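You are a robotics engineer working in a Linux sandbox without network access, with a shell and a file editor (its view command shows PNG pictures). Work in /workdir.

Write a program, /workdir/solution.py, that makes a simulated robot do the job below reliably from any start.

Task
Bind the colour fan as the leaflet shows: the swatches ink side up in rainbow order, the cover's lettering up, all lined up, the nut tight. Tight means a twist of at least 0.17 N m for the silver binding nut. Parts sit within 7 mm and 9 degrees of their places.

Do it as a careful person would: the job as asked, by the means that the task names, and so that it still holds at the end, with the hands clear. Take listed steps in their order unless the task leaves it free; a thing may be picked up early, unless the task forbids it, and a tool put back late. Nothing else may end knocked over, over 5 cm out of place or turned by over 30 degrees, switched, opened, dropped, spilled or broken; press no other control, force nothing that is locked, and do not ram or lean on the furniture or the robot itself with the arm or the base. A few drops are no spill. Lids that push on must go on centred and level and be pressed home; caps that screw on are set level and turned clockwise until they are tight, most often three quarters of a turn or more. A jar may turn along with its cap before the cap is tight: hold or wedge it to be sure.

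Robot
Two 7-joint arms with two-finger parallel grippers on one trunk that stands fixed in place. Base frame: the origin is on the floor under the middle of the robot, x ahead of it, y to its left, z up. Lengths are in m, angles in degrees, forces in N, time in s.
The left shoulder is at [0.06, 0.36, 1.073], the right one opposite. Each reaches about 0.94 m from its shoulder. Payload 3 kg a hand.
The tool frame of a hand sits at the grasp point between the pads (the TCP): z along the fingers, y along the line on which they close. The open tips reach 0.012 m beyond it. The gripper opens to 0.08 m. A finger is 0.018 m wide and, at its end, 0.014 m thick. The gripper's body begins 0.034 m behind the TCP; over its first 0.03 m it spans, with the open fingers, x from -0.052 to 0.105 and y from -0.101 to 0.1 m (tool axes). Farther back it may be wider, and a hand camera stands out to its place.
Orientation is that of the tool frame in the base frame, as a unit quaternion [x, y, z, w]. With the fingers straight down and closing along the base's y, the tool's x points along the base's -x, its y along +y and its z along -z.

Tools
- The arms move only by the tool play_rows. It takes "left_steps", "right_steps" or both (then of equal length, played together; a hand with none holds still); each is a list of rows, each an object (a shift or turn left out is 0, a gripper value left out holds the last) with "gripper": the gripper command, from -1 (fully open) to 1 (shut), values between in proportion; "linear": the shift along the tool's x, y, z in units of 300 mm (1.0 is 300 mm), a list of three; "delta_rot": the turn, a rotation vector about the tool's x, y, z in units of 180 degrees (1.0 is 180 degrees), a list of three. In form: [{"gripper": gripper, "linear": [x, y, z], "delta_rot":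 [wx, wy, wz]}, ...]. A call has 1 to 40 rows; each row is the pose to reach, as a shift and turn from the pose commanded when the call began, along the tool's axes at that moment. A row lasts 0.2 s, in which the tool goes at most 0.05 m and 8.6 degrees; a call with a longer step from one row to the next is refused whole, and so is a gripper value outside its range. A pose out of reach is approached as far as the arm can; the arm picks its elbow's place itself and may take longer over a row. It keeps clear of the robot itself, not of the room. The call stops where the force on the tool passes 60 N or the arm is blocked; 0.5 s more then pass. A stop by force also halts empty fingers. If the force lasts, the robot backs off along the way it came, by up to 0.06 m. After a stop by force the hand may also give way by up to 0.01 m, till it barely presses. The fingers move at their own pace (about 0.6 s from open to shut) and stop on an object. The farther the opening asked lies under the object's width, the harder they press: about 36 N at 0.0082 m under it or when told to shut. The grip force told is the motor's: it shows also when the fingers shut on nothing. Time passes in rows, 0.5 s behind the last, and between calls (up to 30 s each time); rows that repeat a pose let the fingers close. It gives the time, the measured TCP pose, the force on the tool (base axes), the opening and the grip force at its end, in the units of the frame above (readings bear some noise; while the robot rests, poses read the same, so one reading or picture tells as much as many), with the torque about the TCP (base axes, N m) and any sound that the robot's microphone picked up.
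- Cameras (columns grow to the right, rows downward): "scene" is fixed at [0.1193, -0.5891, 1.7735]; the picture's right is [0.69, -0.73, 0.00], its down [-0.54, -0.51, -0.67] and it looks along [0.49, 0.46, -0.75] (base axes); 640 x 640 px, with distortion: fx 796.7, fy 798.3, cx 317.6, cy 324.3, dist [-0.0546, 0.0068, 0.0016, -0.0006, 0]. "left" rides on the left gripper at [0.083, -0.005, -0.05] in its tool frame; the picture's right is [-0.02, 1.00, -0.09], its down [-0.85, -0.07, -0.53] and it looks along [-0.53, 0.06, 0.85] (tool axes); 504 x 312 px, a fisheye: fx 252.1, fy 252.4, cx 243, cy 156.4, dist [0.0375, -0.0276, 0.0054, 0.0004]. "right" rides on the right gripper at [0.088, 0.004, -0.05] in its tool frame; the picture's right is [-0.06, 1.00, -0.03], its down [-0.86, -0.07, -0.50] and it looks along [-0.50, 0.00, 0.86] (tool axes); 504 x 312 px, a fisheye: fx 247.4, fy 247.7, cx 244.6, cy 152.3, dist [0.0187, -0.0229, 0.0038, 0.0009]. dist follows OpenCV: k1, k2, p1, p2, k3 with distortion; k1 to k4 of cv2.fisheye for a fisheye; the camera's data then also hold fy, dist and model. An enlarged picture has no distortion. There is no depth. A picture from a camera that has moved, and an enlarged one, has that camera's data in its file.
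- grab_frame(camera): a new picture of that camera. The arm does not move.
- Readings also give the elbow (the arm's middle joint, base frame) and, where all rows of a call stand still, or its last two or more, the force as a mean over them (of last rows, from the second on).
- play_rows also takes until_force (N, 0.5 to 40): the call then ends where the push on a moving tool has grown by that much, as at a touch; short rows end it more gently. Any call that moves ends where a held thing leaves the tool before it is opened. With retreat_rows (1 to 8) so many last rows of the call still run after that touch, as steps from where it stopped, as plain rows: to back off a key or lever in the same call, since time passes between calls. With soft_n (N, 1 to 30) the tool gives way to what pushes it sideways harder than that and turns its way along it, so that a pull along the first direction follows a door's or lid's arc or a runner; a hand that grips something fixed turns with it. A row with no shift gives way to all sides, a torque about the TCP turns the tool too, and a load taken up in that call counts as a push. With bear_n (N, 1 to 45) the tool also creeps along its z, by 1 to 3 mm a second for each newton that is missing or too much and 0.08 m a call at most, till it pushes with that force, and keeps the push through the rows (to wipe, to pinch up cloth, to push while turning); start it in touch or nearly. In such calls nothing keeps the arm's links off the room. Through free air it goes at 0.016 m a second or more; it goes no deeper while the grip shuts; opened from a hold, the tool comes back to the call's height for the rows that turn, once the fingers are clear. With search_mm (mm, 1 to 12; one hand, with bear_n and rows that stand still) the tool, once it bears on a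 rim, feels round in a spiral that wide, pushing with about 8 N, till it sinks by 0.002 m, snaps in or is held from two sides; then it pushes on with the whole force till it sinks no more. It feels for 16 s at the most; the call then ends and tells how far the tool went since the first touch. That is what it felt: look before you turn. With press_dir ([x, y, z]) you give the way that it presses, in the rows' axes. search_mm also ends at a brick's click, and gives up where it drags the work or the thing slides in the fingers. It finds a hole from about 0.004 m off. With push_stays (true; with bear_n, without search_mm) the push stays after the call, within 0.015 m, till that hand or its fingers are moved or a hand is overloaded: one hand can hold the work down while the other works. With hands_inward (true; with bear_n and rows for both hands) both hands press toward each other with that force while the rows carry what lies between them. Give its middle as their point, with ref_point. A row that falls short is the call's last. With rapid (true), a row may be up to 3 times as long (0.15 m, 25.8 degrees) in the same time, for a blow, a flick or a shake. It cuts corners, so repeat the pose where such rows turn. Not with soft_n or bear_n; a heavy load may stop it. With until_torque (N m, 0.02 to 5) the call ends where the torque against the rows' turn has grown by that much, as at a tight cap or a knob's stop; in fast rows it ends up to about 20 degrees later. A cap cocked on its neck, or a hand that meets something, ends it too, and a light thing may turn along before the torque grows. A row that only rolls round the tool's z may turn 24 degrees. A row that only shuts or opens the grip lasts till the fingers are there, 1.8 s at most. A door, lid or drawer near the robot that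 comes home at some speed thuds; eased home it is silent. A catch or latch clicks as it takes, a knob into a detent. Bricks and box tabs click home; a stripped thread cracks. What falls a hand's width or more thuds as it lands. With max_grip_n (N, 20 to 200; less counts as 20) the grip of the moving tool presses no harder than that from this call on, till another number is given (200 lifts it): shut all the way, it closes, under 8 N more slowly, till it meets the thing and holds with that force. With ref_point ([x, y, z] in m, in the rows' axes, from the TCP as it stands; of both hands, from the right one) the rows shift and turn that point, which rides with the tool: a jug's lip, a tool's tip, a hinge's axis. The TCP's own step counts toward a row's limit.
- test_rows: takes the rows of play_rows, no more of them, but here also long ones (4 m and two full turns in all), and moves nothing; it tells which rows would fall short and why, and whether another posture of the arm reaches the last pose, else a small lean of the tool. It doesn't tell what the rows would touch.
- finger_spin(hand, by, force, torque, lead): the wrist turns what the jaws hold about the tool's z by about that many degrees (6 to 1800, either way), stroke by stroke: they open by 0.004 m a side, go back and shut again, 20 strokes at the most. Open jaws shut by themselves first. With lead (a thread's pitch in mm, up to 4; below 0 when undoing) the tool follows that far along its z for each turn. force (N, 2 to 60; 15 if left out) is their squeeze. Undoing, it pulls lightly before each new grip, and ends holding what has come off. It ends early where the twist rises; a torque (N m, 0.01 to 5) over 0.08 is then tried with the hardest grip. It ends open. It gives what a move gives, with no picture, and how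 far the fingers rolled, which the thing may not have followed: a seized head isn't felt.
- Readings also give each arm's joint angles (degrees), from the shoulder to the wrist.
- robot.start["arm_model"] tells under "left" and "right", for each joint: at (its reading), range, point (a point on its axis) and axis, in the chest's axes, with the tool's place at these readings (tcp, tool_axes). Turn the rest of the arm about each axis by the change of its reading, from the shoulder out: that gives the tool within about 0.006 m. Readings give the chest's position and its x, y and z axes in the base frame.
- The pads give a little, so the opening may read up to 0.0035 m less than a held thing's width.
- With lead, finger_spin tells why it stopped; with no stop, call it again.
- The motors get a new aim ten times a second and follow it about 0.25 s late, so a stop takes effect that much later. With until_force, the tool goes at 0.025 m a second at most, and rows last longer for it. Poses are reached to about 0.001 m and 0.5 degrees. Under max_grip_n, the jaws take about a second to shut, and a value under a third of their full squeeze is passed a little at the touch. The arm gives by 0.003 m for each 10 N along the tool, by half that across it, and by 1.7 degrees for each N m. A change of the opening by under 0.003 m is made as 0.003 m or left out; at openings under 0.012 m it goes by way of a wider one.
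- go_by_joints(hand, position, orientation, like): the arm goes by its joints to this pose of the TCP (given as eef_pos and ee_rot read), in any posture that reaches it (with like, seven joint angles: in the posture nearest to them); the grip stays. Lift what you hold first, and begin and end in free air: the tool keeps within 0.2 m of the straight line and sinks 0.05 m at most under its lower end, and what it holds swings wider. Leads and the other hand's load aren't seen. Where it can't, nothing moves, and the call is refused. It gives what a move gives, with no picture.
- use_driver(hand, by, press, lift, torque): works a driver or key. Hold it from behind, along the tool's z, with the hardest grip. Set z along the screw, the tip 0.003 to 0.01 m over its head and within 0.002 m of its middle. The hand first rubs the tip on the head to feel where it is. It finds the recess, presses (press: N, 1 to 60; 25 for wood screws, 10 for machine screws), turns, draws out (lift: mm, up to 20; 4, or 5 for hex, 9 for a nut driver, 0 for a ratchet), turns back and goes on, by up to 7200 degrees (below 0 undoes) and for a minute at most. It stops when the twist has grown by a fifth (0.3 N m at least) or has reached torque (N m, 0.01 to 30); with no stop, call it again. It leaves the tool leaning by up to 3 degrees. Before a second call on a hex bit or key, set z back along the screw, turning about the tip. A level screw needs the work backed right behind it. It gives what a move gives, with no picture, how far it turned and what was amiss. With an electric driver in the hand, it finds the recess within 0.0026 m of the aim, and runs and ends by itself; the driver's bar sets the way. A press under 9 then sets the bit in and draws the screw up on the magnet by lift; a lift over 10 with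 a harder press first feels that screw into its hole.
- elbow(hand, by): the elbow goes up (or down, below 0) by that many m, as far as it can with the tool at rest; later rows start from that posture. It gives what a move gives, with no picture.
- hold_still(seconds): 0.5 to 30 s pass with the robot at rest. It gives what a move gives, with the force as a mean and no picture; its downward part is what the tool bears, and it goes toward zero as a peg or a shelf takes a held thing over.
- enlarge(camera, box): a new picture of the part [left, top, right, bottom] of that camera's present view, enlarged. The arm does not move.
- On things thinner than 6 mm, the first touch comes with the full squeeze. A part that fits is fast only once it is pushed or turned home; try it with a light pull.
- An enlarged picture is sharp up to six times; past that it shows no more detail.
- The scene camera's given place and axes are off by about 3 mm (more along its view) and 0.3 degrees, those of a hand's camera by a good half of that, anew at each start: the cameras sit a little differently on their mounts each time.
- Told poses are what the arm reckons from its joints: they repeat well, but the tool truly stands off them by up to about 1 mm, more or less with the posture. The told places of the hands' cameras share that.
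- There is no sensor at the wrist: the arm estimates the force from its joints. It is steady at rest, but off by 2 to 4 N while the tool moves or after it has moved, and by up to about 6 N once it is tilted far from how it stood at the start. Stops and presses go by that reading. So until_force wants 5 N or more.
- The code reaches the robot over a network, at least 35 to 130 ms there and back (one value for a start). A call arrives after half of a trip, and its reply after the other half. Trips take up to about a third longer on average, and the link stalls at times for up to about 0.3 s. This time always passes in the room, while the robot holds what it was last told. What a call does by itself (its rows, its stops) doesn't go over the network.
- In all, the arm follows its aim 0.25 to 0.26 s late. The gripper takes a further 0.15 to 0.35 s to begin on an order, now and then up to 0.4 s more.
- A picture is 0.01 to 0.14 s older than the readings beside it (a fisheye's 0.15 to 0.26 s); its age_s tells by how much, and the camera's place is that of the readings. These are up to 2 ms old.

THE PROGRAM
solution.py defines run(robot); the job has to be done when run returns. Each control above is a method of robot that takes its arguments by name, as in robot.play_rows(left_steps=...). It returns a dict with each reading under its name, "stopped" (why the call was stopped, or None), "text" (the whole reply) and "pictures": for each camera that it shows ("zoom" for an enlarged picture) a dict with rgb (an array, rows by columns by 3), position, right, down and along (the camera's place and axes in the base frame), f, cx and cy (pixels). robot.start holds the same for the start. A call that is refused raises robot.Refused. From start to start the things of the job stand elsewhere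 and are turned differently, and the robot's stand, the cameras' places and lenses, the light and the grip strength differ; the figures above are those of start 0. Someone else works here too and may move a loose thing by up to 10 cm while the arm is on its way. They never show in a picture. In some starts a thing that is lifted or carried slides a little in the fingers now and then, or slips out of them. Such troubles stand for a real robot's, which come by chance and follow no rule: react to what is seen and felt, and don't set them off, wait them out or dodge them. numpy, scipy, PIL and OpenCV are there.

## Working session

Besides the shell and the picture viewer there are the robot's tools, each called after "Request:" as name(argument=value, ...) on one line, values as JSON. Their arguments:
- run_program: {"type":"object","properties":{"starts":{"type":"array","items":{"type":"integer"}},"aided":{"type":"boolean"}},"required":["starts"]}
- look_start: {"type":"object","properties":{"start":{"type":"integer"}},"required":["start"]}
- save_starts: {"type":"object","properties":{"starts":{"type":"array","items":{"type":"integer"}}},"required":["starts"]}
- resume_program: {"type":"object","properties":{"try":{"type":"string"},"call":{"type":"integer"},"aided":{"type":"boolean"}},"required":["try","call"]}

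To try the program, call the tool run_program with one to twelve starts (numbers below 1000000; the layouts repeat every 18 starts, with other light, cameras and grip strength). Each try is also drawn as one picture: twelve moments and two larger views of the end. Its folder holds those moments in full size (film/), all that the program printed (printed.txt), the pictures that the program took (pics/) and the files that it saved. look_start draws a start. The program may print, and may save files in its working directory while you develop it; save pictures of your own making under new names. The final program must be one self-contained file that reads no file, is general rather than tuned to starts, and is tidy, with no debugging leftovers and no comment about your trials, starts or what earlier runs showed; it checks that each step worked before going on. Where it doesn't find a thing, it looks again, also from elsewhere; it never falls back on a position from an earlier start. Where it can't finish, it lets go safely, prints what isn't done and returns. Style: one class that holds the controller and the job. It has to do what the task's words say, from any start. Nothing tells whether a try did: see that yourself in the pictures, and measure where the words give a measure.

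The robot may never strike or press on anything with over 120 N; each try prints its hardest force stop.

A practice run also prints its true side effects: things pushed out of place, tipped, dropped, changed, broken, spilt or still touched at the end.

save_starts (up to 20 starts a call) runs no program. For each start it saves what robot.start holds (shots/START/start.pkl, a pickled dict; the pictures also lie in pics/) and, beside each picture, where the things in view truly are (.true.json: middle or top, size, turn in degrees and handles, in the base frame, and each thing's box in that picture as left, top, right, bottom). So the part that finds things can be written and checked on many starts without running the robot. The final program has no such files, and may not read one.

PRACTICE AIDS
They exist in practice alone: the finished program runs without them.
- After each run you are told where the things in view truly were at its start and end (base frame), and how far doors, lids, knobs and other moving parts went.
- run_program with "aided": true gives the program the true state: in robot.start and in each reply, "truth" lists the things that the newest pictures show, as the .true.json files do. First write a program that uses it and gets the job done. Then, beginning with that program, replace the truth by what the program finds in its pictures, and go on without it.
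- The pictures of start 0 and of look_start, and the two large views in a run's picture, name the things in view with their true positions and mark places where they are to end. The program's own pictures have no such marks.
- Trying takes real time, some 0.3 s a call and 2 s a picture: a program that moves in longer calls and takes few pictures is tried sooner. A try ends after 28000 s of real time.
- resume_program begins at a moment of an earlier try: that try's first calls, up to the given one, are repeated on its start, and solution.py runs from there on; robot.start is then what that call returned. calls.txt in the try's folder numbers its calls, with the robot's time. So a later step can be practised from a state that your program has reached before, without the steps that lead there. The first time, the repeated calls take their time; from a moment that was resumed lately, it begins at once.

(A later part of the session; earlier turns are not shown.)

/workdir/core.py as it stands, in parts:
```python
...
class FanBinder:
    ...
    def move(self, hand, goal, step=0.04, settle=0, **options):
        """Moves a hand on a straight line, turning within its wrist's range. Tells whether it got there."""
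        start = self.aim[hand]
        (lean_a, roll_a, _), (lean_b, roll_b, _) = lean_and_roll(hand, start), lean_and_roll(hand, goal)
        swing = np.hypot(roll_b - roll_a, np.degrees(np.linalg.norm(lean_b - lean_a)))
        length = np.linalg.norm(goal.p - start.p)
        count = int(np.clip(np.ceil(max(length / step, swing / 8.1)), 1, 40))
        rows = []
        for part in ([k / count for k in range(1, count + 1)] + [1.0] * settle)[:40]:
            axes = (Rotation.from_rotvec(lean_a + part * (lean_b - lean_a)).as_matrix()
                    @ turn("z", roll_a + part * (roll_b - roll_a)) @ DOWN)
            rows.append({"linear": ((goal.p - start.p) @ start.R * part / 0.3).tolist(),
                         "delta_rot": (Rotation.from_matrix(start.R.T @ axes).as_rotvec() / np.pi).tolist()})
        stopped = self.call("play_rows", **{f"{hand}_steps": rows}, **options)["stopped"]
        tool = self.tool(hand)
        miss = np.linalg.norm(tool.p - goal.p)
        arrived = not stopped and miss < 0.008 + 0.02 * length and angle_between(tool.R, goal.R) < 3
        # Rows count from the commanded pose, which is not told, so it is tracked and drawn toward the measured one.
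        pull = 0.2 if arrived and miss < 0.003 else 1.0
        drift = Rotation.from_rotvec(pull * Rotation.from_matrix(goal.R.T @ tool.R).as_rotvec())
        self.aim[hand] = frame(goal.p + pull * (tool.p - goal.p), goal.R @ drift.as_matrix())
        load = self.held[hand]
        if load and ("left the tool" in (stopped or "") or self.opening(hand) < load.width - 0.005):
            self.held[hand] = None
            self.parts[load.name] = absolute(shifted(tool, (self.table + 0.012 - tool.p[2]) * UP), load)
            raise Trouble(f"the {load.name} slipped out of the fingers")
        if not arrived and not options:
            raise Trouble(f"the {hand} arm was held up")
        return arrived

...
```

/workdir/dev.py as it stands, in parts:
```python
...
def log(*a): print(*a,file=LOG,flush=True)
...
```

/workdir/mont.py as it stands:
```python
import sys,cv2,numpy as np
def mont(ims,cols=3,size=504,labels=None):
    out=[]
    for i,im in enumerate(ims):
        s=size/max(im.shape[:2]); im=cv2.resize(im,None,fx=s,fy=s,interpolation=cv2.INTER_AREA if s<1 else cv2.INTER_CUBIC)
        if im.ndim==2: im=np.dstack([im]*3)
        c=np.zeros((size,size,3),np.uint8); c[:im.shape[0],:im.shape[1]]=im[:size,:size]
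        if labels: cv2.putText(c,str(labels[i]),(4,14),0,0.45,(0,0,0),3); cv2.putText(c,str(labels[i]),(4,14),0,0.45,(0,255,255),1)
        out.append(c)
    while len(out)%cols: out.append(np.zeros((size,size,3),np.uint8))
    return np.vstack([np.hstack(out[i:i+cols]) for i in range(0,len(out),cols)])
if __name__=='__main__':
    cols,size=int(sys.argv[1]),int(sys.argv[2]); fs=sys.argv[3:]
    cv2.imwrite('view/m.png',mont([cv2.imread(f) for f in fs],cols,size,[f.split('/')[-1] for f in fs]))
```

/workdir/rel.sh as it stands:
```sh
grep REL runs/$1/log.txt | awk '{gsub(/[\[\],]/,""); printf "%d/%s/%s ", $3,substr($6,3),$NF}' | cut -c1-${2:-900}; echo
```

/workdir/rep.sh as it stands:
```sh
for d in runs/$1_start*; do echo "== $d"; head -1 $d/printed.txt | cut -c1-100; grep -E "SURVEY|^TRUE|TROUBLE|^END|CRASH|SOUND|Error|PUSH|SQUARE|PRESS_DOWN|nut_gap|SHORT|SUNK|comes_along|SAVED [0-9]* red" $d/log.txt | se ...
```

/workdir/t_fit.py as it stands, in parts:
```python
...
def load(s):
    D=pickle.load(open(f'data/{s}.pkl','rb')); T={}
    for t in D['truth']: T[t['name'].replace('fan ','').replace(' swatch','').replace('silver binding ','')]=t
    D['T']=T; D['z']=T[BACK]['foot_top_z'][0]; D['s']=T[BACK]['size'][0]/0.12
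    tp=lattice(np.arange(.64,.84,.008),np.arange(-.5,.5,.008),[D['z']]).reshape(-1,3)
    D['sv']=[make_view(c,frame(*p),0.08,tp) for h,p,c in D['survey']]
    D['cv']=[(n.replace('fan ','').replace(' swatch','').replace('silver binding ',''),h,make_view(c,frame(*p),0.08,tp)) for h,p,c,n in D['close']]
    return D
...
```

Request:
run_program(starts=[67,69,50,57,73,74], aided=true)

```text
start 67: the program ran to its end; ended at 763 s after 526 calls; force stops 0; side effects: none; picture: runs/039_start67/film.png
truly, at the start (base frame, m): fan back cover middle [0.755, 0.019, 0.757], turned 41.0 degrees; purple swatch middle [0.778, 0.286, 0.751], turned -15.0 degrees; blue swatch middle [0.803, 0.439, 0.751], turned 173.0 degrees; teal swatch middle [0.773, -0.186, 0.751], turned 145.0 degrees; green swatch middle [0.806, -0.118, 0.751], turned 135.0 degrees; yellow swatch middle [0.736, -0.246, 0.751], turned 142.0 degrees; orange swatch middle [0.701, -0.322, 0.751], turned 171.0 degrees; red swatch middle [0.768, 0.208, 0.751], turned -172.0 degrees; fan front cover middle [0.789, 0.358, 0.752], turned 146.0 degrees; silver binding nut middle [0.672, 0.211, 0.744], turned -13.0 degrees; drying rack middle [0.791, 0.322, 0.743], turned -99.0 degrees; drying rack middle [0.757, -0.22, 0.743], turned -118.0 degrees
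truly, at the end (base frame, m): fan back cover middle [0.688, 0.007, 0.757], turned 67.0 degrees; purple swatch middle [0.688, 0.007, 0.746], turned 67.0 degrees; blue swatch middle [0.688, 0.007, 0.748], turned 67.0 degrees; teal swatch middle [0.688, 0.007, 0.751], turned 67.0 degrees; green swatch middle [0.688, 0.007, 0.754], turned 67.0 degrees; yellow swatch middle [0.688, 0.007, 0.757], turned 67.0 degrees; orange swatch middle [0.688, 0.007, 0.759], turned 67.0 degrees; red swatch middle [0.688, 0.007, 0.762], turned 66.0 degrees; fan front cover middle [0.689, 0.006, 0.765], turned 66.0 degrees; silver binding nut middle [0.672, -0.03, 0.776], turned -29.0 degrees

start 69: the program ran to its end; ended at 894 s after 630 calls; force stops 0; side effects: none; picture: runs/039_start69/film.png
truly, at the start (base frame, m): fan back cover middle [0.682, 0.282, 0.765], turned -84.0 degrees; purple swatch middle [0.791, -0.034, 0.756], turned -3.0 degrees; blue swatch middle [0.82, 0.395, 0.756], turned 7.0 degrees; teal swatch middle [0.84, 0.197, 0.75], turned 17.0 degrees; green swatch middle [0.788, -0.104, 0.756], turned -3.0 degrees; yellow swatch middle [0.824, 0.314, 0.756], turned 6.0 degrees; orange swatch middle [0.784, -0.173, 0.756], turned -3.0 degrees; red swatch middle [0.837, 0.257, 0.753], turned 6.0 degrees; fan front cover middle [0.795, 0.035, 0.756], turned -3.0 degrees; silver binding nut middle [0.874, 0.102, 0.751], turned -68.0 degrees; drying rack middle [0.769, -0.076, 0.748], turned -84.0 degrees; drying rack middle [0.845, 0.336, 0.748], turned -55.0 degrees
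truly, at the end (base frame, m): fan back cover middle [0.684, 0.163, 0.765], turned -84.0 degrees; purple swatch middle [0.683, 0.163, 0.752], turned -84.0 degrees; blue swatch middle [0.683, 0.163, 0.755], turned -84.0 degrees; teal swatch middle [0.683, 0.163, 0.759], turned -84.0 degrees; green swatch middle [0.683, 0.162, 0.762], turned -84.0 degrees; yellow swatch middle [0.683, 0.162, 0.765], turned -84.0 degrees; orange swatch middle [0.683, 0.163, 0.768], turned -84.0 degrees; red swatch middle [0.683, 0.163, 0.771], turned -84.0 degrees; fan front cover middle [0.683, 0.163, 0.775], turned -84.0 degrees; silver binding nut middle [0.679, 0.21, 0.787], turned -54.0 degrees

start 50: the program ran to its end; ended at 592 s after 393 calls; force stops 0; side effects: none; picture: runs/039_start50/film.png
truly, at the start (base frame, m): fan back cover middle [0.729, 0.197, 0.754], turned -160.0 degrees; purple swatch middle [0.81, -0.093, 0.746], turned 5.0 degrees; blue swatch middle [0.73, 0.537, 0.732], turned 13.0 degrees; teal swatch middle [0.771, 0.318, 0.746], turned 18.0 degrees; green swatch middle [0.816, -0.164, 0.742], turned 4.0 degrees; yellow swatch middle [0.746, 0.467, 0.741], turned 13.0 degrees; orange swatch middle [0.821, -0.236, 0.732], turned 5.0 degrees; red swatch middle [0.761, 0.397, 0.746], turned 13.0 degrees; fan front cover middle [0.804, -0.022, 0.747], turned 5.0 degrees; silver binding nut middle [0.617, 0.393, 0.74], turned 94.0 degrees; drying rack middle [0.811, 0.443, 0.738], turned -106.0 degrees; drying rack middle [0.83, -0.089, 0.738], turned -41.0 degrees
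truly, at the end (base frame, m): fan back cover middle [0.658, 0.054, 0.754], turned 70.0 degrees; purple swatch middle [0.658, 0.055, 0.741], turned 70.0 degrees; blue swatch middle [0.726, 0.061, 0.732], turned 77.0 degrees; teal swatch middle [0.771, 0.318, 0.746], turned 18.0 degrees; green swatch middle [0.815, -0.165, 0.741], turned 4.0 degrees; yellow swatch middle [0.745, 0.467, 0.741], turned 13.0 degrees; orange swatch middle [0.821, -0.236, 0.732], turned 5.0 degrees; red swatch middle [0.762, 0.395, 0.746], turned 15.0 degrees; fan front cover middle [0.804, -0.021, 0.747], turned 5.0 degrees; silver binding nut middle [0.617, 0.393, 0.74], turned 94.0 degrees
Stopped because the blue was not found. Not done: adding the blue, adding the teal, adding the green, adding the yellow, adding the orange, adding the red, adding the front cover, binding the fan with the nut.

start 57: the program ran to its end; ended at 702 s after 487 calls; force stops 0; side effects: none; picture: runs/039_start57/film.png
truly, at the start (base frame, m): fan back cover middle [0.865, 0.008, 0.761], turned 69.0 degrees; purple swatch middle [0.73, 0.226, 0.756], turned -176.0 degrees; blue swatch middle [0.737, 0.155, 0.756], turned 18.0 degrees; teal swatch middle [0.742, 0.073, 0.756], turned -139.0 degrees; green swatch middle [0.724, 0.298, 0.756], turned -1.0 degrees; yellow swatch middle [0.664, -0.179, 0.756], turned -171.0 degrees; orange swatch middle [0.694, -0.398, 0.756], turned -173.0 degrees; red swatch middle [0.687, -0.323, 0.756], turned -2.0 degrees; fan front cover middle [0.681, -0.25, 0.757], turned -178.0 degrees; silver binding nut middle [0.739, -0.049, 0.748], turned -25.0 degrees; drying rack middle [0.686, -0.288, 0.748], turned -82.0 degrees; drying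 rack middle [0.74, 0.189, 0.748], turned -86.0 degrees
truly, at the end (base frame, m): fan back cover middle [0.655, -0.008, 0.761], turned -66.0 degrees; purple swatch middle [0.655, -0.007, 0.75], turned -67.0 degrees; blue swatch middle [0.655, -0.007, 0.752], turned -67.0 degrees; teal swatch middle [0.655, -0.007, 0.755], turned -67.0 degrees; green swatch middle [0.655, -0.007, 0.758], turned -67.0 degrees; yellow swatch middle [0.655, -0.008, 0.761], turned -67.0 degrees; orange swatch middle [0.655, -0.008, 0.764], turned -67.0 degrees; red swatch middle [0.655, -0.007, 0.766], turned -67.0 degrees; fan front cover middle [0.655, -0.008, 0.77], turned -67.0 degrees; silver binding nut middle [0.639, 0.03, 0.78], turned -107.0 degrees; drying rack middle [0.686, -0.288, 0.748], turned -82.0 degrees

start 73: the program ran to its end; ended at 744 s after 545 calls; force stops 0; side effects: none; picture: runs/039_start73/film.png
truly, at the start (base frame, m): fan back cover middle [0.598, -0.113, 0.754], turned -64.0 degrees; purple swatch middle [0.715, -0.125, 0.746], turned -21.0 degrees; blue swatch middle [0.596, 0.393, 0.746], turned 19.0 degrees; teal swatch middle [0.663, 0.2, 0.733], turned 19.0 degrees; green swatch middle [0.731, -0.189, 0.746], turned -1.0 degrees; yellow swatch middle [0.618, 0.33, 0.746], turned 19.0 degrees; orange swatch middle [0.729, -0.256, 0.746], turned -1.0 degrees; red swatch middle [0.641, 0.267, 0.746], turned 20.0 degrees; fan front cover middle [0.732, -0.041, 0.747], turned -13.0 degrees; silver binding nut middle [0.611, -0.322, 0.74], turned -1.0 degrees; drying rack middle [0.602, 0.349, 0.738], turned -89.0 degrees; drying rack middle [0.716, -0.137, 0.738], turned -103.0 degrees
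truly, at the end (base frame, m): fan back cover middle [0.588, -0.111, 0.754], turned -79.0 degrees; purple swatch middle [0.588, -0.111, 0.742], turned -79.0 degrees; blue swatch middle [0.588, -0.111, 0.745], turned -79.0 degrees; teal swatch middle [0.587, -0.111, 0.748], turned -79.0 degrees; green swatch middle [0.588, -0.111, 0.751], turned -79.0 degrees; yellow swatch middle [0.587, -0.111, 0.754], turned -79.0 degrees; orange swatch middle [0.587, -0.111, 0.756], turned -79.0 degrees; red swatch middle [0.588, -0.11, 0.759], turned -79.0 degrees; fan front cover middle [0.587, -0.11, 0.763], turned -79.0 degrees; silver binding nut middle [0.58, -0.068, 0.774], turned -136.0 degrees; drying rack middle [0.602, 0.35, 0.738], turned -88.0 degrees

start 74: the program ran to its end; ended at 767 s after 550 calls; force stops 0; side effects: none; picture: runs/039_start74/film.png
truly, at the start (base frame, m): fan back cover middle [0.808, -0.012, 0.767], turned -63.0 degrees; purple swatch middle [0.777, -0.39, 0.76], turned 23.0 degrees; blue swatch middle [0.762, -0.323, 0.76], turned -173.0 degrees; teal swatch middle [0.817, 0.273, 0.76], turned 11.0 degrees; green swatch middle [0.728, -0.182, 0.76], turned -175.0 degrees; yellow swatch middle [0.827, 0.135, 0.76], turned -179.0 degrees; orange swatch middle [0.74, -0.257, 0.76], turned 14.0 degrees; red swatch middle [0.818, 0.348, 0.76], turned 175.0 degrees; fan front cover middle [0.824, 0.204, 0.761], turned -167.0 degrees; silver binding nut middle [0.705, -0.019, 0.753], turned -38.0 degrees; drying rack middle [0.754, -0.289, 0.752], turned -76.0 degrees; drying rack middle [0.826, 0.241, 0.752], turned -85.0 degrees
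truly, at the end (base frame, m): fan back cover middle [0.656, 0.033, 0.767], turned 71.0 degrees; purple swatch middle [0.656, 0.032, 0.755], turned 71.0 degrees; blue swatch middle [0.656, 0.033, 0.758], turned 71.0 degrees; teal swatch middle [0.657, 0.033, 0.761], turned 71.0 degrees; green swatch middle [0.656, 0.033, 0.764], turned 71.0 degrees; yellow swatch middle [0.657, 0.033, 0.766], turned 71.0 degrees; orange swatch middle [0.657, 0.033, 0.769], turned 72.0 degrees; red swatch middle [0.657, 0.032, 0.772], turned 71.0 degrees; fan front cover middle [0.658, 0.032, 0.776], turned 70.0 degrees; silver binding nut middle [0.642, -0.009, 0.786], turned 25.0 degrees
```

```bash
cd /workdir; bash rep.sh 039; for s in 67 69 57 73 74; do echo "== $s"; bash rel.sh 039_start$s 500; grep -E "TOUCHED|STROKE" runs/039_start$s/log.txt | tr '\n' ' '; done; grep -nE "ADD_PLATE|find ->|TROUBLE|FETCH|PUT_DOWN|on_post|look_at" runs/039_start50/log.txt | cut -c1-150 | head -30
```

```text
== runs/039_start50
Stopped because the blue was not found. Not done: adding the blue, adding the teal, adding the green
SURVEY 0.7308 1.0278  []|TRUE 0.73 1.0333|TROUBLE put_down the back cover slipped out of the fingers # 37 v 8|TROUBLE thread the blue slipped out of the fingers # 106 v 23|TROUBLE take the blue slipped out of the fingers # 142 v 30|TROUBLE take the blue slipped out of the fingers # 156 v 33|TROUBLE thread the blue slipped out of the fingers # 172 v 37|TROUBLE find the blue was not found # 227 v 60|TROUBLE find the blue was not found # 282 v 83|TROUBLE find the blue was not found # 337 v 106|TROUBLE find the blue was not found # 392 v 129|END 591.8 565 51 purple| putdowns 3 sights 1
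== runs/039_start57
SURVEY 0.7401 0.9372  []|TRUE 0.74 0.9333|SAVED 295 red 0.931|SUNK [3.8]|nut_gap -> 0.0012 v100 |END 701.6 2183 24 front cover| putdowns 1 sights 9
== runs/039_start67
SURVEY 0.7349 0.9299  []|TRUE 0.736 0.9333|SAVED 309 red 0.934|SUNK [2.3]|nut_gap -> 0.0001 v105 |END 763.2 2468 24 front cover| putdowns 1 sights 9
== runs/039_start69
SURVEY 0.7413 1.0646  []|TRUE 0.741 1.0666|TROUBLE thread the yellow slipped out of the fingers # 236 v 58|SAVED 334 red 1.064|TROUBLE take the front cover is not where it was # 340 v 86|TROUBLE take the front cover is not where it was # 347 v 88|SUNK [5.0]|TROUBLE tighten there is no room beside the stack # 483 v 114|nut_gap -> 0.0007 v119 |END 893.9 1937 39 front cover| putdowns 6 sights 10
== runs/039_start73
SURVEY 0.7321 0.9895  []|TRUE 0.732 0.9916|TROUBLE thread the stack is not where it was # 272 v 70|SAVED 324 red 0.987|SUNK [2.7]|nut_gap -> -0.0002 v103 |END 744.2 1990 25 front cover| putdowns 2 sights 9
== runs/039_start74
SURVEY 0.745 0.9796  []|TRUE 0.744 0.9833|SAVED 284 red 0.996|SUNK [1.6]|nut_gap -> -0.0003 v95 |END 767.1 2614 24 front cover| putdowns 1 sights 9
== 67
164/775/-0.04 298/767/-0.03 297/767/0.18 294/767/0.28 290/767/0.47 289/767/0.4 289/767/0.0 289/767/0.19 289/767/0.54 284/767/0.36 279/767/0.55 274/767/0.26 268/767/0.31 265/767/0.54 265/767/0.4 264/767/0.06 

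   TOUCHED <nut[1.7 0.3 13.0] h0.0 t0.1 sup=0.416>    STROKE 0    STROKE 34 == 69
107/784/0.17 74/777/0.23 73/777/0.24 68/777/0.29 63/777/0.34 57/777/0.19 52/777/0.4 46/777/0.33 41/777/0.3 35/777/0.34 30/777/0.36 30/777/0.13 

   TOUCHED <nut[-1.0 -0.5 14.8] h0.0 t0.3 sup=0.319>    STROKE 0    STROKE 26 == 57
155/778/-0.06 343/772/-0.05 343/772/-0.29 339/772/0.1 334/772/0.28 329/772/0.39 325/772/0.48 320/772/0.58 319/772/0.04 

   TOUCHED <nut[1.1 0.3 14.3] h0.0 t0.1 sup=0.38>    STROKE 0    STROKE 28 == 73
176/772/0.1 79/767/0.1 79/767/0.02 73/767/0.15 67/767/0.3 61/767/0.13 56/767/0.2 50/767/0.11 44/767/0.08 38/767/0.23 32/767/0.15 27/767/0.08 21/767/0.23 15/767/0.11 9/767/0.07 315/765/-0.13 316/764/0.29 310/764/0.42 305/764/0.4 303/764/0.7 303/764/1.02 303/764/0.21 

   TOUCHED <nut[-0.3 -0.1 14.4] h-0.0 t0.2 sup=0.445>    STROKE 0    STROKE 22    STROKE 35 == 74
142/787/0.07 124/778/0.12 118/778/0.07 112/778/0.16 106/778/0.07 100/778/0.15 94/778/0.03 88/778/-0.12 83/778/-0.03 77/778/0.13 71/778/0.12 65/778/-0.08 58/778/0.03 53/778/-0.05 53/778/0.09 48/778/0.08 42/778/0.04 36/778/0.23 30/778/0.13 24/778/0.15 18/778/0.27 12/778/0.32 6/778/0.3 1/778/0.38 355/778/0.23 349/778/0.04 343/778/0.27 343/778/0.11 338/778/0.1 335/778/0.33 330/778/0.18 324/778/0.27 319/778/0.34 314/777/0.31 314/777/0.02 

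   TOUCHED <nut[0.2 -0.3 14.5] h0.0 t0.3 sup=0.403>    STROKE 0    STROKE 36    STROKE 37    STROKE 38 25: find -> <back cover[728.5 196.5 739.0] h20.4 t0.0 sup=0.924 mis=0.0133> v7 true [0.729, 0.197, 0.754] 20.0 0
38: PUT_DOWN left <back cover[658.0 54.0 739.0] h-110.0 t0.0>
40:TROUBLE put_down the back cover slipped out of the fingers # 37 v 8
43: find -> <back cover[727.2 162.7 739.0] h42.0 t0.0 sup=0.969 mis=0.00999> v9 true [0.727, 0.163, 0.754] 42.0 0
56: PUT_DOWN left <back cover[658.0 54.0 739.0] h-110.0 t0.0>
65: find -> <back cover[657.9 53.8 739.0] h-109.9 t0.0 sup=0.976 mis=0.0122> v11 true [0.658, 0.054, 0.754] -110.0 0
68:ADD_PLATE purple
69: FETCH purple
72:  find -> <purple[809.8 -92.5 748.2] h-175.3 t0.0 sup=0.992 mis=0.000611> v12 true [0.81, -0.093, 0.746] -175.0 0
108: look_at_laid -> <purple[657.7 55.6 742.1] h-109.9 t0.0 sup=1 mis=0.00534> v20 
109: on_post -> True v20 
111:ADD_PLATE blue
112: FETCH blue
115:  find -> <blue[729.9 536.5 733.9] h-167.7 t0.0 sup=1 mis=0.00539> v21 true [0.73, 0.537, 0.732] -167.0 0
132:TROUBLE thread the blue slipped out of the fingers # 106 v 23
133:ADD_PLATE blue
136: find -> <blue[707.3 421.9 741.9] h-148.9 t7.4 sup=0.992> v25 true [0.708, 0.423, 0.74] -149.0 7
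137: on_post -> False v25 
138: FETCH blue
140:  find -> <blue[706.1 422.1 743.1] h-148.5 t8.3 sup=1> v26 true [0.708, 0.423, 0.74] -149.0 7
154:  PUT_DOWN left
164:  find -> <blue[630.2 297.2 733.9] h-119.3 t0.0 sup=1 mis=0.0065> v29 true [0.631, 0.297, 0.732] -119.0 0
176:TROUBLE take the blue slipped out of the fingers # 142 v 30
177:ADD_PLATE blue
179: find -> <blue[630.3 296.9 733.9] h-119.6 t0.0 sup=1 mis=0.00768> v31 true [0.631, 0.297, 0.732] -119.0 0
180: on_post -> False v31 
181: FETCH blue
183:  find -> <blue[630.1 297.0 733.9] h-119.7 t0.0 sup=1 mis=0.00699> v32 true [0.631, 0.297, 0.732] -119.0 0
195:TROUBLE take the blue slipped out of the fingers # 156 v 33
196:ADD_PLATE blue
```

```bash
cd /workdir && sed -n '112,135p;164,222p' runs/039_start50/log.txt | sed 's/play_rows //; s/^ *//' | cut -c1-150; python3 mont.py 3 400 runs/039_start50/v0{23,30,36,37,38,39}.jpg
```

```text
FETCH blue
#92 right [421.3 -551.0 952.0] y0.3 t0.3 F[0.4, -0.5, -1.5] Mz0.11 w0.0498 g0.1 J-0 @155.4 
#93 left [733.1 536.0 836.1] y14.7 t0.1 F[0.3, 0.8, -1.1] Mz-0.05 w0.0165 g0.1 J-10 @158.3 
find -> <blue[729.9 536.5 733.9] h-167.7 t0.0 sup=1 mis=0.00539> v21 true [0.73, 0.537, 0.732] -167.0 0
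choose_grip -> <[-9.1 0.0 4.0] h0.0 t0.0 cos=2.04 ope=0.0492 left> v21 
TAKE <blue[729.9 536.5 733.9] h-167.7 t0.0 sup=1 mis=0.00539> <[-9.1 0.0 4.0] h0.0 t0.0 cos=2.04 ope=0.0492 left>
#95 left [733.0 536.1 836.1] y14.7 t0.2 F[0.1, 0.7, -1.2] Mz-0.05 w0.0496 g0.2 J-10 @160.0 
#96 left [740.0 538.2 821.4] y12.2 t0.1 F[0.9, 0.2, 0.7] Mz0.01 w0.0496 g0.1 J-9 @160.8 
#97 left [739.7 538.5 772.9] y12.3 t0.1 F[-0.5, 0.0, -1.2] Mz0.04 w0.0496 g0.1 J-8 @162.7 
#99 left [739.1 538.2 758.1] y12.3 t0.1 F[-0.2, 0.1, 1.0] Mz-0.01 w0.0496 g0.0 J-8 @163.8 
#100 left [738.5 538.1 742.8] y12.3 t0.1 F[1.2, 1.1, -1.2] Mz0.02 w0.0496 g0.1 J-8 @166.8 stopped in row 11 (left hand): the force on the tool changed
#101 left [738.5 538.2 742.8] y12.3 t0.1 F[1.1, 1.4, -1.2] Mz0.05 w0.0496 g0.0 J-8 @168.0 stopped in row 3 (left hand): the force on the tool changed 
#102 left [738.5 538.2 742.8] y12.3 t0.1 F[1.1, 1.2, -1.2] Mz0.03 w0.0398 g64.7 J-8 @169.2 
#103 left [738.8 538.4 754.5] y12.3 t0.1 F[-0.8, 0.4, -0.3] Mz-0.01 w0.0398 g65.2 J-8 @170.6 
#104 left [738.0 538.3 819.8] y12.3 t0.2 F[0.3, 1.0, -0.4] Mz0.02 w0.0398 g65.0 J-9 @172.0 
take -> left v22 
check_load -> v23 v23 <blue[9.8 0.1 9.0] h-0.0 t0.5 sup=0.996>
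fetch -> left v23 
THREAD left
#106 left [725.9 379.6 821.1] y31.0 t0.4 F[-1.5, 1.1, -0.5] Mz0.07 w0.0272 g0.0 J-11 @174.0 stopped in row 5 (left hand): the held thing left the tool
TROUBLE thread the blue slipped out of the fingers # 106 v 23
ADD_PLATE blue
#107 left [717.4 374.5 836.1] y1.1 t0.1 F[-0.1, 1.6, -0.5] Mz0.02 w0.0302 g0.1 J-6 @175.8 
#109 left [708.1 422.9 837.2] y40.6 t0.2 F[-2.0, 0.3, -0.4] Mz-0.05 w0.0302 g0.1 J-14 @178.4 
find -> <blue[630.2 297.2 733.9] h-119.3 t0.0 sup=1 mis=0.0065> v29 true [0.631, 0.297, 0.732] -119.0 0
choose_grip -> <[-9.1 0.0 4.0] h0.0 t0.0 cos=1.93 ope=0.0492 left> v29 
TAKE <blue[630.2 297.2 733.9] h-119.3 t0.0 sup=1 mis=0.0065> <[-9.1 0.0 4.0] h0.0 t0.0 cos=1.93 ope=0.0492 left>
#133 left [631.5 297.2 835.4] y-6.3 t0.3 F[-0.1, 0.2, -0.5] Mz0.07 w0.0504 g0.0 J-4 @212.6 
#134 left [634.2 305.2 820.6] y61.1 t0.2 F[-0.2, 0.0, -0.7] Mz0.08 w0.0504 g0.1 J-16 @215.0 
#135 left [634.3 305.3 772.7] y60.9 t0.3 F[0.9, 0.7, -0.6] Mz0.05 w0.0504 g0.1 J-14 @216.8 
#137 left [634.2 304.4 757.1] y60.9 t0.2 F[-1.2, 0.5, -0.6] Mz0.0 w0.0504 g0.0 J-13 @218.0 
#138 left [634.4 303.8 742.7] y60.9 t0.2 F[0.3, -0.5, -0.3] Mz0.1 w0.0504 g0.2 J-12 @220.6 stopped in row 10 (left hand): the force on the tool change
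#139 left [634.5 303.6 742.7] y60.7 t0.2 F[-0.6, -0.7, -0.1] Mz0.12 w0.0504 g0.0 J-12 @221.7 stopped in row 3 (left hand): the force on the tool chang
#140 left [634.6 303.6 742.7] y60.7 t0.2 F[-0.4, -0.6, 0.1] Mz0.11 w0.0398 g65.0 J-12 @222.9 
#141 left [634.0 303.5 754.5] y60.7 t0.3 F[0.0, -0.9, -0.4] Mz0.03 w0.0398 g64.6 J-13 @224.4 
#142 left [634.2 303.8 820.5] y60.7 t0.2 F[-0.8, 0.0, -1.0] Mz-0.05 w0.0294 g0.0 J-16 @225.8 stopped in row 4 (left hand): the held thing left the too
TROUBLE take the blue slipped out of the fingers # 142 v 30
ADD_PLATE blue
#143 left [630.1 296.1 835.7] y-6.7 t0.3 F[-1.0, 0.3, -1.6] Mz0.03 w0.0294 g0.1 J-4 @228.7 
find -> <blue[630.3 296.9 733.9] h-119.6 t0.0 sup=1 mis=0.00768> v31 true [0.631, 0.297, 0.732] -119.0 0
on_post -> False v31 
FETCH blue
#145 left [630.7 297.1 835.7] y-6.7 t0.3 F[-1.4, 0.6, -1.5] Mz0.05 w0.0294 g0.0 J-4 @230.5 
find -> <blue[630.1 297.0 733.9] h-119.7 t0.0 sup=1 mis=0.00699> v32 true [0.631, 0.297, 0.732] -119.0 0
choose_grip -> <[-9.1 0.0 4.0] h0.0 t0.0 cos=1.93 ope=0.0492 left> v32 
TAKE <blue[630.1 297.0 733.9] h-119.7 t0.0 sup=1 mis=0.00699> <[-9.1 0.0 4.0] h0.0 t0.0 cos=1.93 ope=0.0492 left>
#147 left [630.8 297.1 835.7] y-6.7 t0.3 F[-1.3, 0.3, -1.8] Mz0.07 w0.0493 g0.1 J-4 @232.3 
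#148 left [633.9 304.9 820.6] y60.4 t0.2 F[-0.3, -0.1, 0.0] Mz-0.03 w0.0493 g0.0 J-15 @234.7 
#149 left [634.4 305.1 773.0] y60.3 t0.2 F[0.5, -0.2, -1.6] Mz0.17 w0.0493 g0.0 J-13 @236.5 
#151 left [633.9 304.8 758.2] y60.3 t0.2 F[-0.3, -0.7, -1.1] Mz0.06 w0.0493 g0.1 J-12 @237.7 
#152 left [634.3 304.5 742.8] y60.3 t0.2 F[0.1, 1.1, -1.1] Mz0.1 w0.0493 g0.0 J-12 @240.4 stopped in row 11 (left hand): the force on the tool changed
#153 left [634.3 304.6 742.8] y60.8 t0.3 F[-0.8, 0.7, -0.7] Mz0.11 w0.0493 g0.5 J-12 @241.6 stopped in row 3 (left hand): the force on the tool change
#154 left [634.3 304.6 742.8] y60.7 t0.3 F[-0.5, 0.7, -1.1] Mz0.11 w0.0398 g64.9 J-12 @242.6 
#155 left [633.4 304.1 754.1] y60.7 t0.3 F[-0.3, 0.5, -2.0] Mz0.06 w0.0398 g65.9 J-12 @244.0 
#156 left [633.9 304.4 820.4] y60.7 t0.3 F[0.4, -0.9, -1.0] Mz-0.03 w0.0294 g0.1 J-16 @245.4 stopped in row 4 (left hand): the held thing left the too
TROUBLE take the blue slipped out of the fingers # 156 v 33
ADD_PLATE blue
#157 left [629.4 296.3 836.1] y-6.2 t0.0 F[0.1, -0.6, -1.3] Mz0.1 w0.0294 g0.1 J-3 @248.3 
find -> <blue[629.4 297.4 733.9] h-120.2 t0.0 sup=1 mis=0.00782> v34 true [0.63, 0.298, 0.732] -120.0 0
on_post -> False v34 
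FETCH blue
#159 left [629.2 297.6 835.9] y-6.2 t0.0 F[-0.3, -0.5, -0.8] Mz0.14 w0.0294 g0.0 J-3 @250.1 
find -> <blue[629.5 297.5 733.9] h-120.3 t0.0 sup=1 mis=0.00644> v35 true [0.63, 0.298, 0.732] -120.0 0
choose_grip -> <[-9.1 0.0 4.0] h0.0 t0.0 cos=1.93 ope=0.0492 left> v35 
TAKE <blue[629.5 297.5 733.9] h-120.3 t0.0 sup=1 mis=0.00644> <[-9.1 0.0 4.0] h0.0 t0.0 cos=1.93 ope=0.0492 left>
#161 left [629.2 297.6 835.8] y-6.2 t0.0 F[-0.3, -0.5, -0.9] Mz0.14 w0.0493 g0.1 J-3 @251.8 
#162 left [634.5 305.7 820.2] y59.7 t0.3 F[-0.8, -0.2, 0.4] Mz0.04 w0.0493 g0.0 J-15 @254.3 
#163 left [633.9 304.7 773.0] y59.6 t0.3 F[0.0, -0.7, -0.3] Mz0.18 w0.0493 g0.0 J-13 @256.1 
#165 left [633.5 304.9 757.9] y59.6 t0.3 F[-0.6, -0.4, -0.6] Mz0.09 w0.0493 g0.0 J-12 @257.3 
#166 left [633.9 304.3 742.8] y59.6 t0.3 F[0.9, 0.0, -0.6] Mz0.18 w0.0493 g0.1 J-11 @260.0 stopped in row 10 (left hand): the force on the tool change
#167 left [633.7 304.8 743.0] y60.1 t0.5 F[0.1, -0.3, 0.3] Mz0.11 w0.0493 g0.1 J-11 @261.2 stopped in row 3 (left hand): the force on the tool changed
#168 left [633.7 304.8 743.0] y60.1 t0.5 F[0.0, -0.4, 0.3] Mz0.11 w0.0398 g65.7 J-11 @262.4 
#169 left [633.7 305.0 755.4] y60.1 t0.5 F[0.4, -0.6, -0.2] Mz0.0 w0.0398 g64.9 J-12 @263.8 
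#170 left [633.5 305.1 821.3] y60.1 t0.5 F[0.9, 1.7, -0.1] Mz-0.03 w0.0398 g65.2 J-15 @265.2 
take -> left v36 
check_load -> v37 v37 <blue[9.3 0.1 9.3] h0.3 t0.4 sup=0.985>
fetch -> left v37 
THREAD left
#172 left [700.4 50.7 819.7] y70.4 t0.4 F[0.8, 0.3, 0.0] Mz0.02 w0.0294 g0.1 J-14 @267.5 stopped in row 7 (left hand): the held thing left the tool; t
TROUBLE thread the blue slipped out of the fingers # 172 v 37
ADD_PLATE blue
#173 left [698.0 41.9 835.4] y-26.3 t0.2 F[0.5, 0.0, -0.9] Mz0.0 w0.0294 g0.2 J5 @270.9 
#175 left [697.5 41.4 835.8] y8.6 t0.2 F[0.8, -0.1, -1.1] Mz0.11 w0.0294 g0.0 J-2 @273.6 
```

View /workdir/view/m.png

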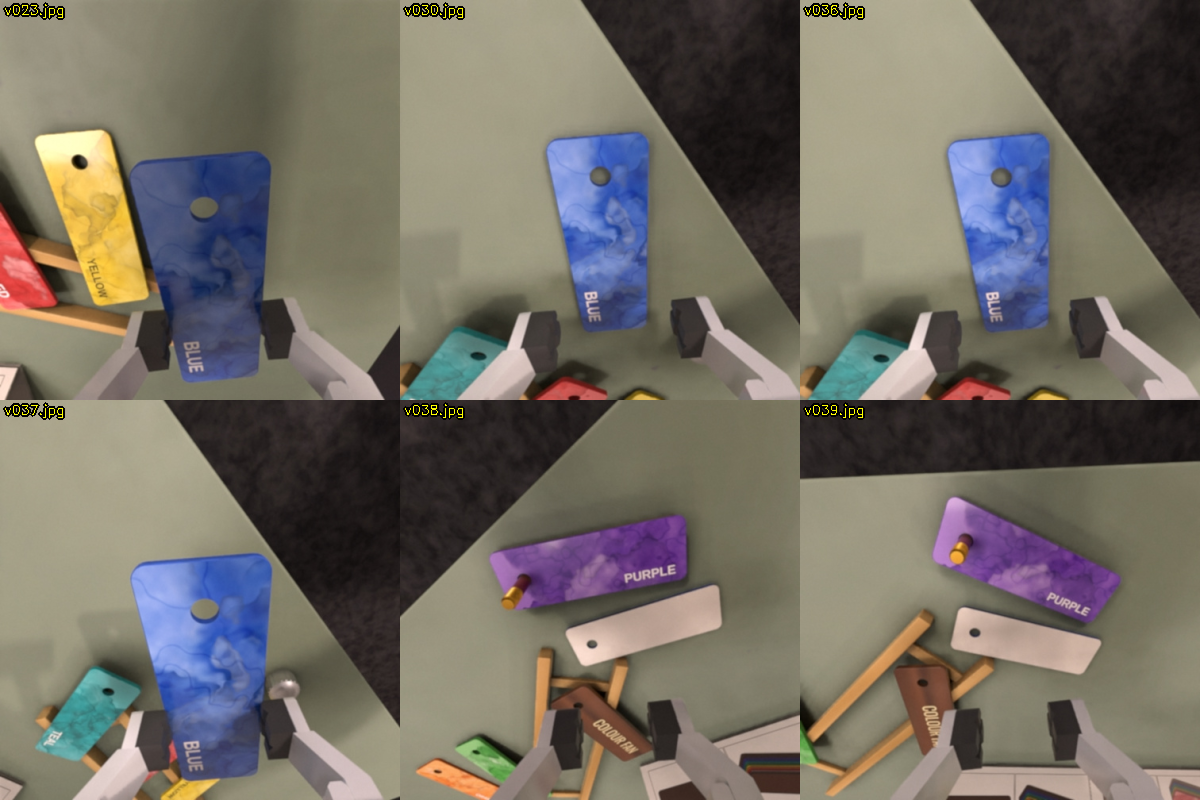

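```bash
cd /workdir && cat src/e_hand.py && sed -n 1,58p src/b_vision.py && cat mkresume.py && python3 - <<'E'
import pickle,glob
s=pickle.load(open(sorted(glob.glob('shots/*/start.pkl'))[0],'rb'))
m=s['arm_model']['right']
print(m if not isinstance(m,dict) else {k:v for k,v in m.items()})
E
```

```text
def azimuth(hand, point):
    x, y, _ = point - SHOULDER[hand]
    return float(np.degrees(np.arctan2(y, x)))


def lean_and_roll(hand, pose):
    """A tool's lean as a rotation vector, its turn about the vertical, and that turn from the middle of the wrist's range."""
    lean = unit(np.cross(-UP, pose.R[:, 2])) * np.arctan2(np.hypot(*pose.R[:2, 2]), -pose.R[2, 2])
    middle = azimuth(hand, pose.p) - 45 * SIDE[hand]
    twist = wrap(heading(Rotation.from_rotvec(-lean).as_matrix() @ pose.R @ DOWN) - middle)
    return lean, middle + twist, twist


def strain(hand, pose):
    """0 for a pose that the arm reaches with ease, up to 1 at its limits, and infinite beyond them."""
    along_x, along_y, along_z = (pose.p - SHOULDER[hand]) @ pose.R
    wrist = np.hypot(np.hypot(along_x, along_y) - 0.088, along_z - 0.207)
    worst = max(0.0, (wrist - 0.675) / 0.033, (abs(lean_and_roll(hand, pose)[2]) - 154) / 18)
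    return worst if worst <= 1 else np.inf


def gripper_command(opening):
    return {"gripper": float(np.clip(1 - opening / 0.04, -1, 1))}


def hand_boxes(opening):
    """The hand's parts in the tool frame: their ranges of x and of y, and how far they reach along z."""
    boxes = [(-0.026, 0.026, -0.103, 0.103, -0.031), (-0.054, 0.107, -0.021, 0.021, -0.041)]
    for half_width, inner, outer, reach in ((0.009, 0, 0.0145, TIP), (0.011, 0, 0.021, -0.006), (0.012, 0.01, 0.027, -0.015)):
        near, far = opening / 2 + inner, opening / 2 + outer
        boxes += [(-half_width, half_width, near, far, reach), (-half_width, half_width, -far, -near, reach)]
    return np.array(boxes)


def free_advance(pose, opening, obstacles, table, margin):
    """How far the hand could go on along its z until it meets an obstacle or the table; below 0 if it is past that."""
    x0, x1, y0, y1, reach = hand_boxes(opening).T
    x, y, z = ((obstacles - pose.p) @ pose.R).T[..., None]
    under = (x > x0 - margin) & (x < x1 + margin) & (y > y0 - margin) & (y < y1 + margin)
    lowest = min(place(pose, np.stack([xs, ys, reach], 1))[:, 2].min() for xs in (x0, x1) for ys in (y0, y1))
    return float(np.min((z - reach)[under], initial=(table - lowest) / pose.R[2, 2]))


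def mouth(part):
    """The middle of the lower rim of a part's hole."""
    return part.p if part.name == NUT else place(part, np.array([HOLE_X, 0, -THICKNESS[part.name]]) * part.scale)


def can_thread(held, leeway=0.0):
    """Whether a part lies square enough in the hand, and a plate with its hole in view."""
    in_view = held.R[0, 0] > 0.9 and 0.032 - leeway < mouth(held)[0] < 0.07 + leeway
    return tilt(held) < 7 and (in_view or held.name == NUT)


def plate_grips(plate):
    """Ways to take a plate by its long edges, as tool poses in its frame, each with a cost."""
    half = LENGTH * plate.scale / 2
    for along in np.linspace(0.004 - half, half - 0.004, 39):
        for yaw in (0, 180):
            for pitch in (0, -12, 12, -24, 24):
                axes = turn("z", yaw) @ FLIP @ turn("y", pitch)
                grip = frame([along, 0, -GRIP_DEPTH] - TIP * axes[:, 2], axes, width=WIDTH * plate.scale, spare=GRIP_DEPTH - 0.0012)
                direct = can_thread(relative(absolute(plate, grip), plate))
                grip.cost = (15 * abs(along + 0.008) + abs(pitch) / 15 + 300 * max(0, abs(along) + 0.012 - half)
                             + (0 if direct else 3))
                yield grip


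def round_grips(centre, width):
    """Ways to take an upright round thing, as tool poses in the frame that its centre is given in."""
    for yaw in range(0, 360, 15):
        for pitch in (0, -12, 12, -24, 24, -36, 36):
            axes = turn("z", yaw) @ FLIP @ turn("y", pitch)
            yield frame(centre - 0.003 * axes[:, 2], axes, width=width, spare=0.002, cost=abs(pitch) / 6)


def plate_pushes(plate):
    """Ways to push a plate with shut fingers: off what it leans on sideways, else along itself."""
    sideways = abs(plate.R[2, 1]) > 0.07
    if sideways:
        side = np.sign(plate.R[2, 1])
        edges = [([along, side * WIDTH / 2, 0], -side * plate.R[:, 1]) for along in np.arange(-0.045, 0.046, 0.0075)]
    else:
        edges = [([side * LENGTH / 2, 0, 0], -side * plate.R[:, 0]) for side in (-1, 1)]
    for edge, inward in edges:
        way = unit(inward * [1, 1, 0])
        start = place(plate, np.array(edge) * plate.scale) - 0.015 * way + (TIP - GRIP_DEPTH) * UP
        for yaw in (0, 180):
            for pitch in (0, -15, 15):
                axes = turn("z", np.degrees(np.arctan2(way[1], way[0])) + yaw) @ FLIP @ turn("y", pitch)
                yield frame(start, axes, width=0.0, spare=GRIP_DEPTH - 0.0012, way=way * (0.035 if sideways else 0.024),
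                            cost=abs(pitch) / 15 + (40 * abs(edge[0]) if sideways else 0))
def turn(axis, degrees):
    return Rotation.from_euler(axis, degrees, degrees=True).as_matrix()


def heading(axes):
    """Direction of a frame's x axis, seen from above."""
    return float(np.degrees(np.arctan2(axes[1, 0], axes[0, 0])))


def wrap(degrees):
    return (degrees + 180.0) % 360.0 - 180.0


def angle_between(axes_a, axes_b):
    return float(np.degrees(Rotation.from_matrix(axes_a.T @ axes_b).magnitude()))


def unit(vectors):
    return vectors / np.maximum(np.linalg.norm(vectors, axis=-1, keepdims=True), 1e-12)


def frame(p, R, **more):
    """A pose: its origin p and its axes R, as columns."""
    return SimpleNamespace(p=np.array(p, float), R=np.array(R, float), **more)


def place(pose, points):
    """Points given in a frame, in the base frame."""
    return np.asarray(points, float) @ pose.R.T + pose.p


def relative(origin, pose):
    """A pose of the base frame, in another frame."""
    return frame(**{**vars(pose), "p": (pose.p - origin.p) @ origin.R, "R": origin.R.T @ pose.R})


def absolute(origin, pose):
    """A pose given in a frame, in the base frame."""
    return frame(**{**vars(pose), "p": place(origin, pose.p), "R": origin.R @ pose.R})


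def shifted(pose, shift):
    return absolute(frame(shift, np.eye(3)), pose)


def tilt(pose):
    """The angle between a frame's z axis and the vertical."""
    return float(np.degrees(np.arcsin(min(1.0, np.hypot(*pose.R[:2, 2])))))


def levelled(pose):
    return frame(**{**vars(pose), "R": turn("z", heading(pose.R))})


def lattice(xs, ys, zs):
    return np.stack(np.meshgrid(xs, ys, zs, indexing="ij"), -1).astype(float)


"""python3 mkresume.py RUN CALL exp.py : builds solution.py that continues from a saved controller state"""
import sys,pickle,zlib,base64,subprocess
run,call,exp=sys.argv[1],int(sys.argv[2]),sys.argv[3]
st=None
with open(f'runs/{run}/states.pkl','rb') as f:
    while True:
        try: d=pickle.load(f)
        except EOFError: break
        if d['calls']==call: st=d
assert st
b=base64.b64encode(zlib.compress(pickle.dumps(st))).decode()
open('_res.py','w').write(f'''
import zlib,base64
STATE="{b}"
{open(exp).read()}
def run(robot):
    t=time.time(); d=Dev(robot); vars(d).update(pickle.loads(zlib.decompress(base64.b64decode(STATE)))); d.area[...,2]=d.table; d.depth=0
    try: experiment(d)
    except Exception: log('CRASH',traceback.format_exc())
    d.save()
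    log('END',d.reading['clock'],round(time.time()-t))
''')
subprocess.run(['python3','build.py','dev.py','_res.py'],check=True)
{'at': [-41.72, 5.66, -3.12, 126.55, 0.42, 47.79, -45.1], 'range': [[-164.0, 164.0], [-99.0, 99.0], [-164.0, 164.0], [6.0, 174.0], [-164.0, 164.0], [-33.0, 179.0], [-209.0, 119.0]], 'point': [[0.06, -0.36, 0.0], [0.06, -0.36, 0.0], [0.0832, -0.3807, 0.3145], [0.1414, -0.4386, 0.3063], [0.3818, -0.679, 0.1095], [0.3818, -0.679, 0.1095], [0.4439, -0.7413, 0.0025]], 'axis': [[0.0, 0.0, 1.0], [0.6655, 0.7464, 0.0], [0.0736, -0.0656, 0.9951], [0.7049, 0.7093, -0.0054], [0.5229, -0.5247, -0.6717], [0.7084, 0.7058, 0.0], [0.0001, -0.0001, -1.0]], 'slides': [False, False, False, False, False, False, False], 'tcp': [0.4439, -0.7413, -0.0975], 'tool_axes': [[-1.0, 0.0, -0.0001], [0.0, 1.0, -0.0001], [0.0001, -0.0001, -1.0]]}
```

```bash
cd /workdir && python3 - <<'E'
import glob,re,collections
C=collections.Counter()
for f in sorted(glob.glob('runs/03[0-9]_*/log.txt')):
    L=open(f).read().split('\n'); 
    if not any(l.startswith('SURVEY') for l in L): continue
    table=float([l for l in L if l.startswith('SURVEY')][0].split()[1]); cur=None; rows=[]
    for l in L:
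        m=re.search(r'TAKE <([a-z ]+)\[(\S+) (\S+) (\S+)\]',l)
        if m:
            kind=m[1] if m[1] in('nut','back cover') else 'low' if float(m[4])/1e3-table<0.007 else 'high' if float(m[4])/1e3-table<0.022 else 'stack'
            rows.append([kind,0])
        if 'slipped out' in l and rows: rows[-1][1]=1
    slippy=any(r[1] for r in rows); C['starts',slippy]+=1
    if slippy:
        for k,s in rows: C[k,'n']+=1; C[k,'slip']+=s
print(sorted(C.items(),key=str))
E
```

```text
[(('back cover', 'n'), 17), (('back cover', 'slip'), 5), (('high', 'n'), 83), (('high', 'slip'), 7), (('low', 'n'), 34), (('low', 'slip'), 12), (('nut', 'n'), 14), (('nut', 'slip'), 3), (('stack', 'n'), 2), (('stack', 'slip'), 0), (('starts', False), 19), (('starts', True), 11)]
```

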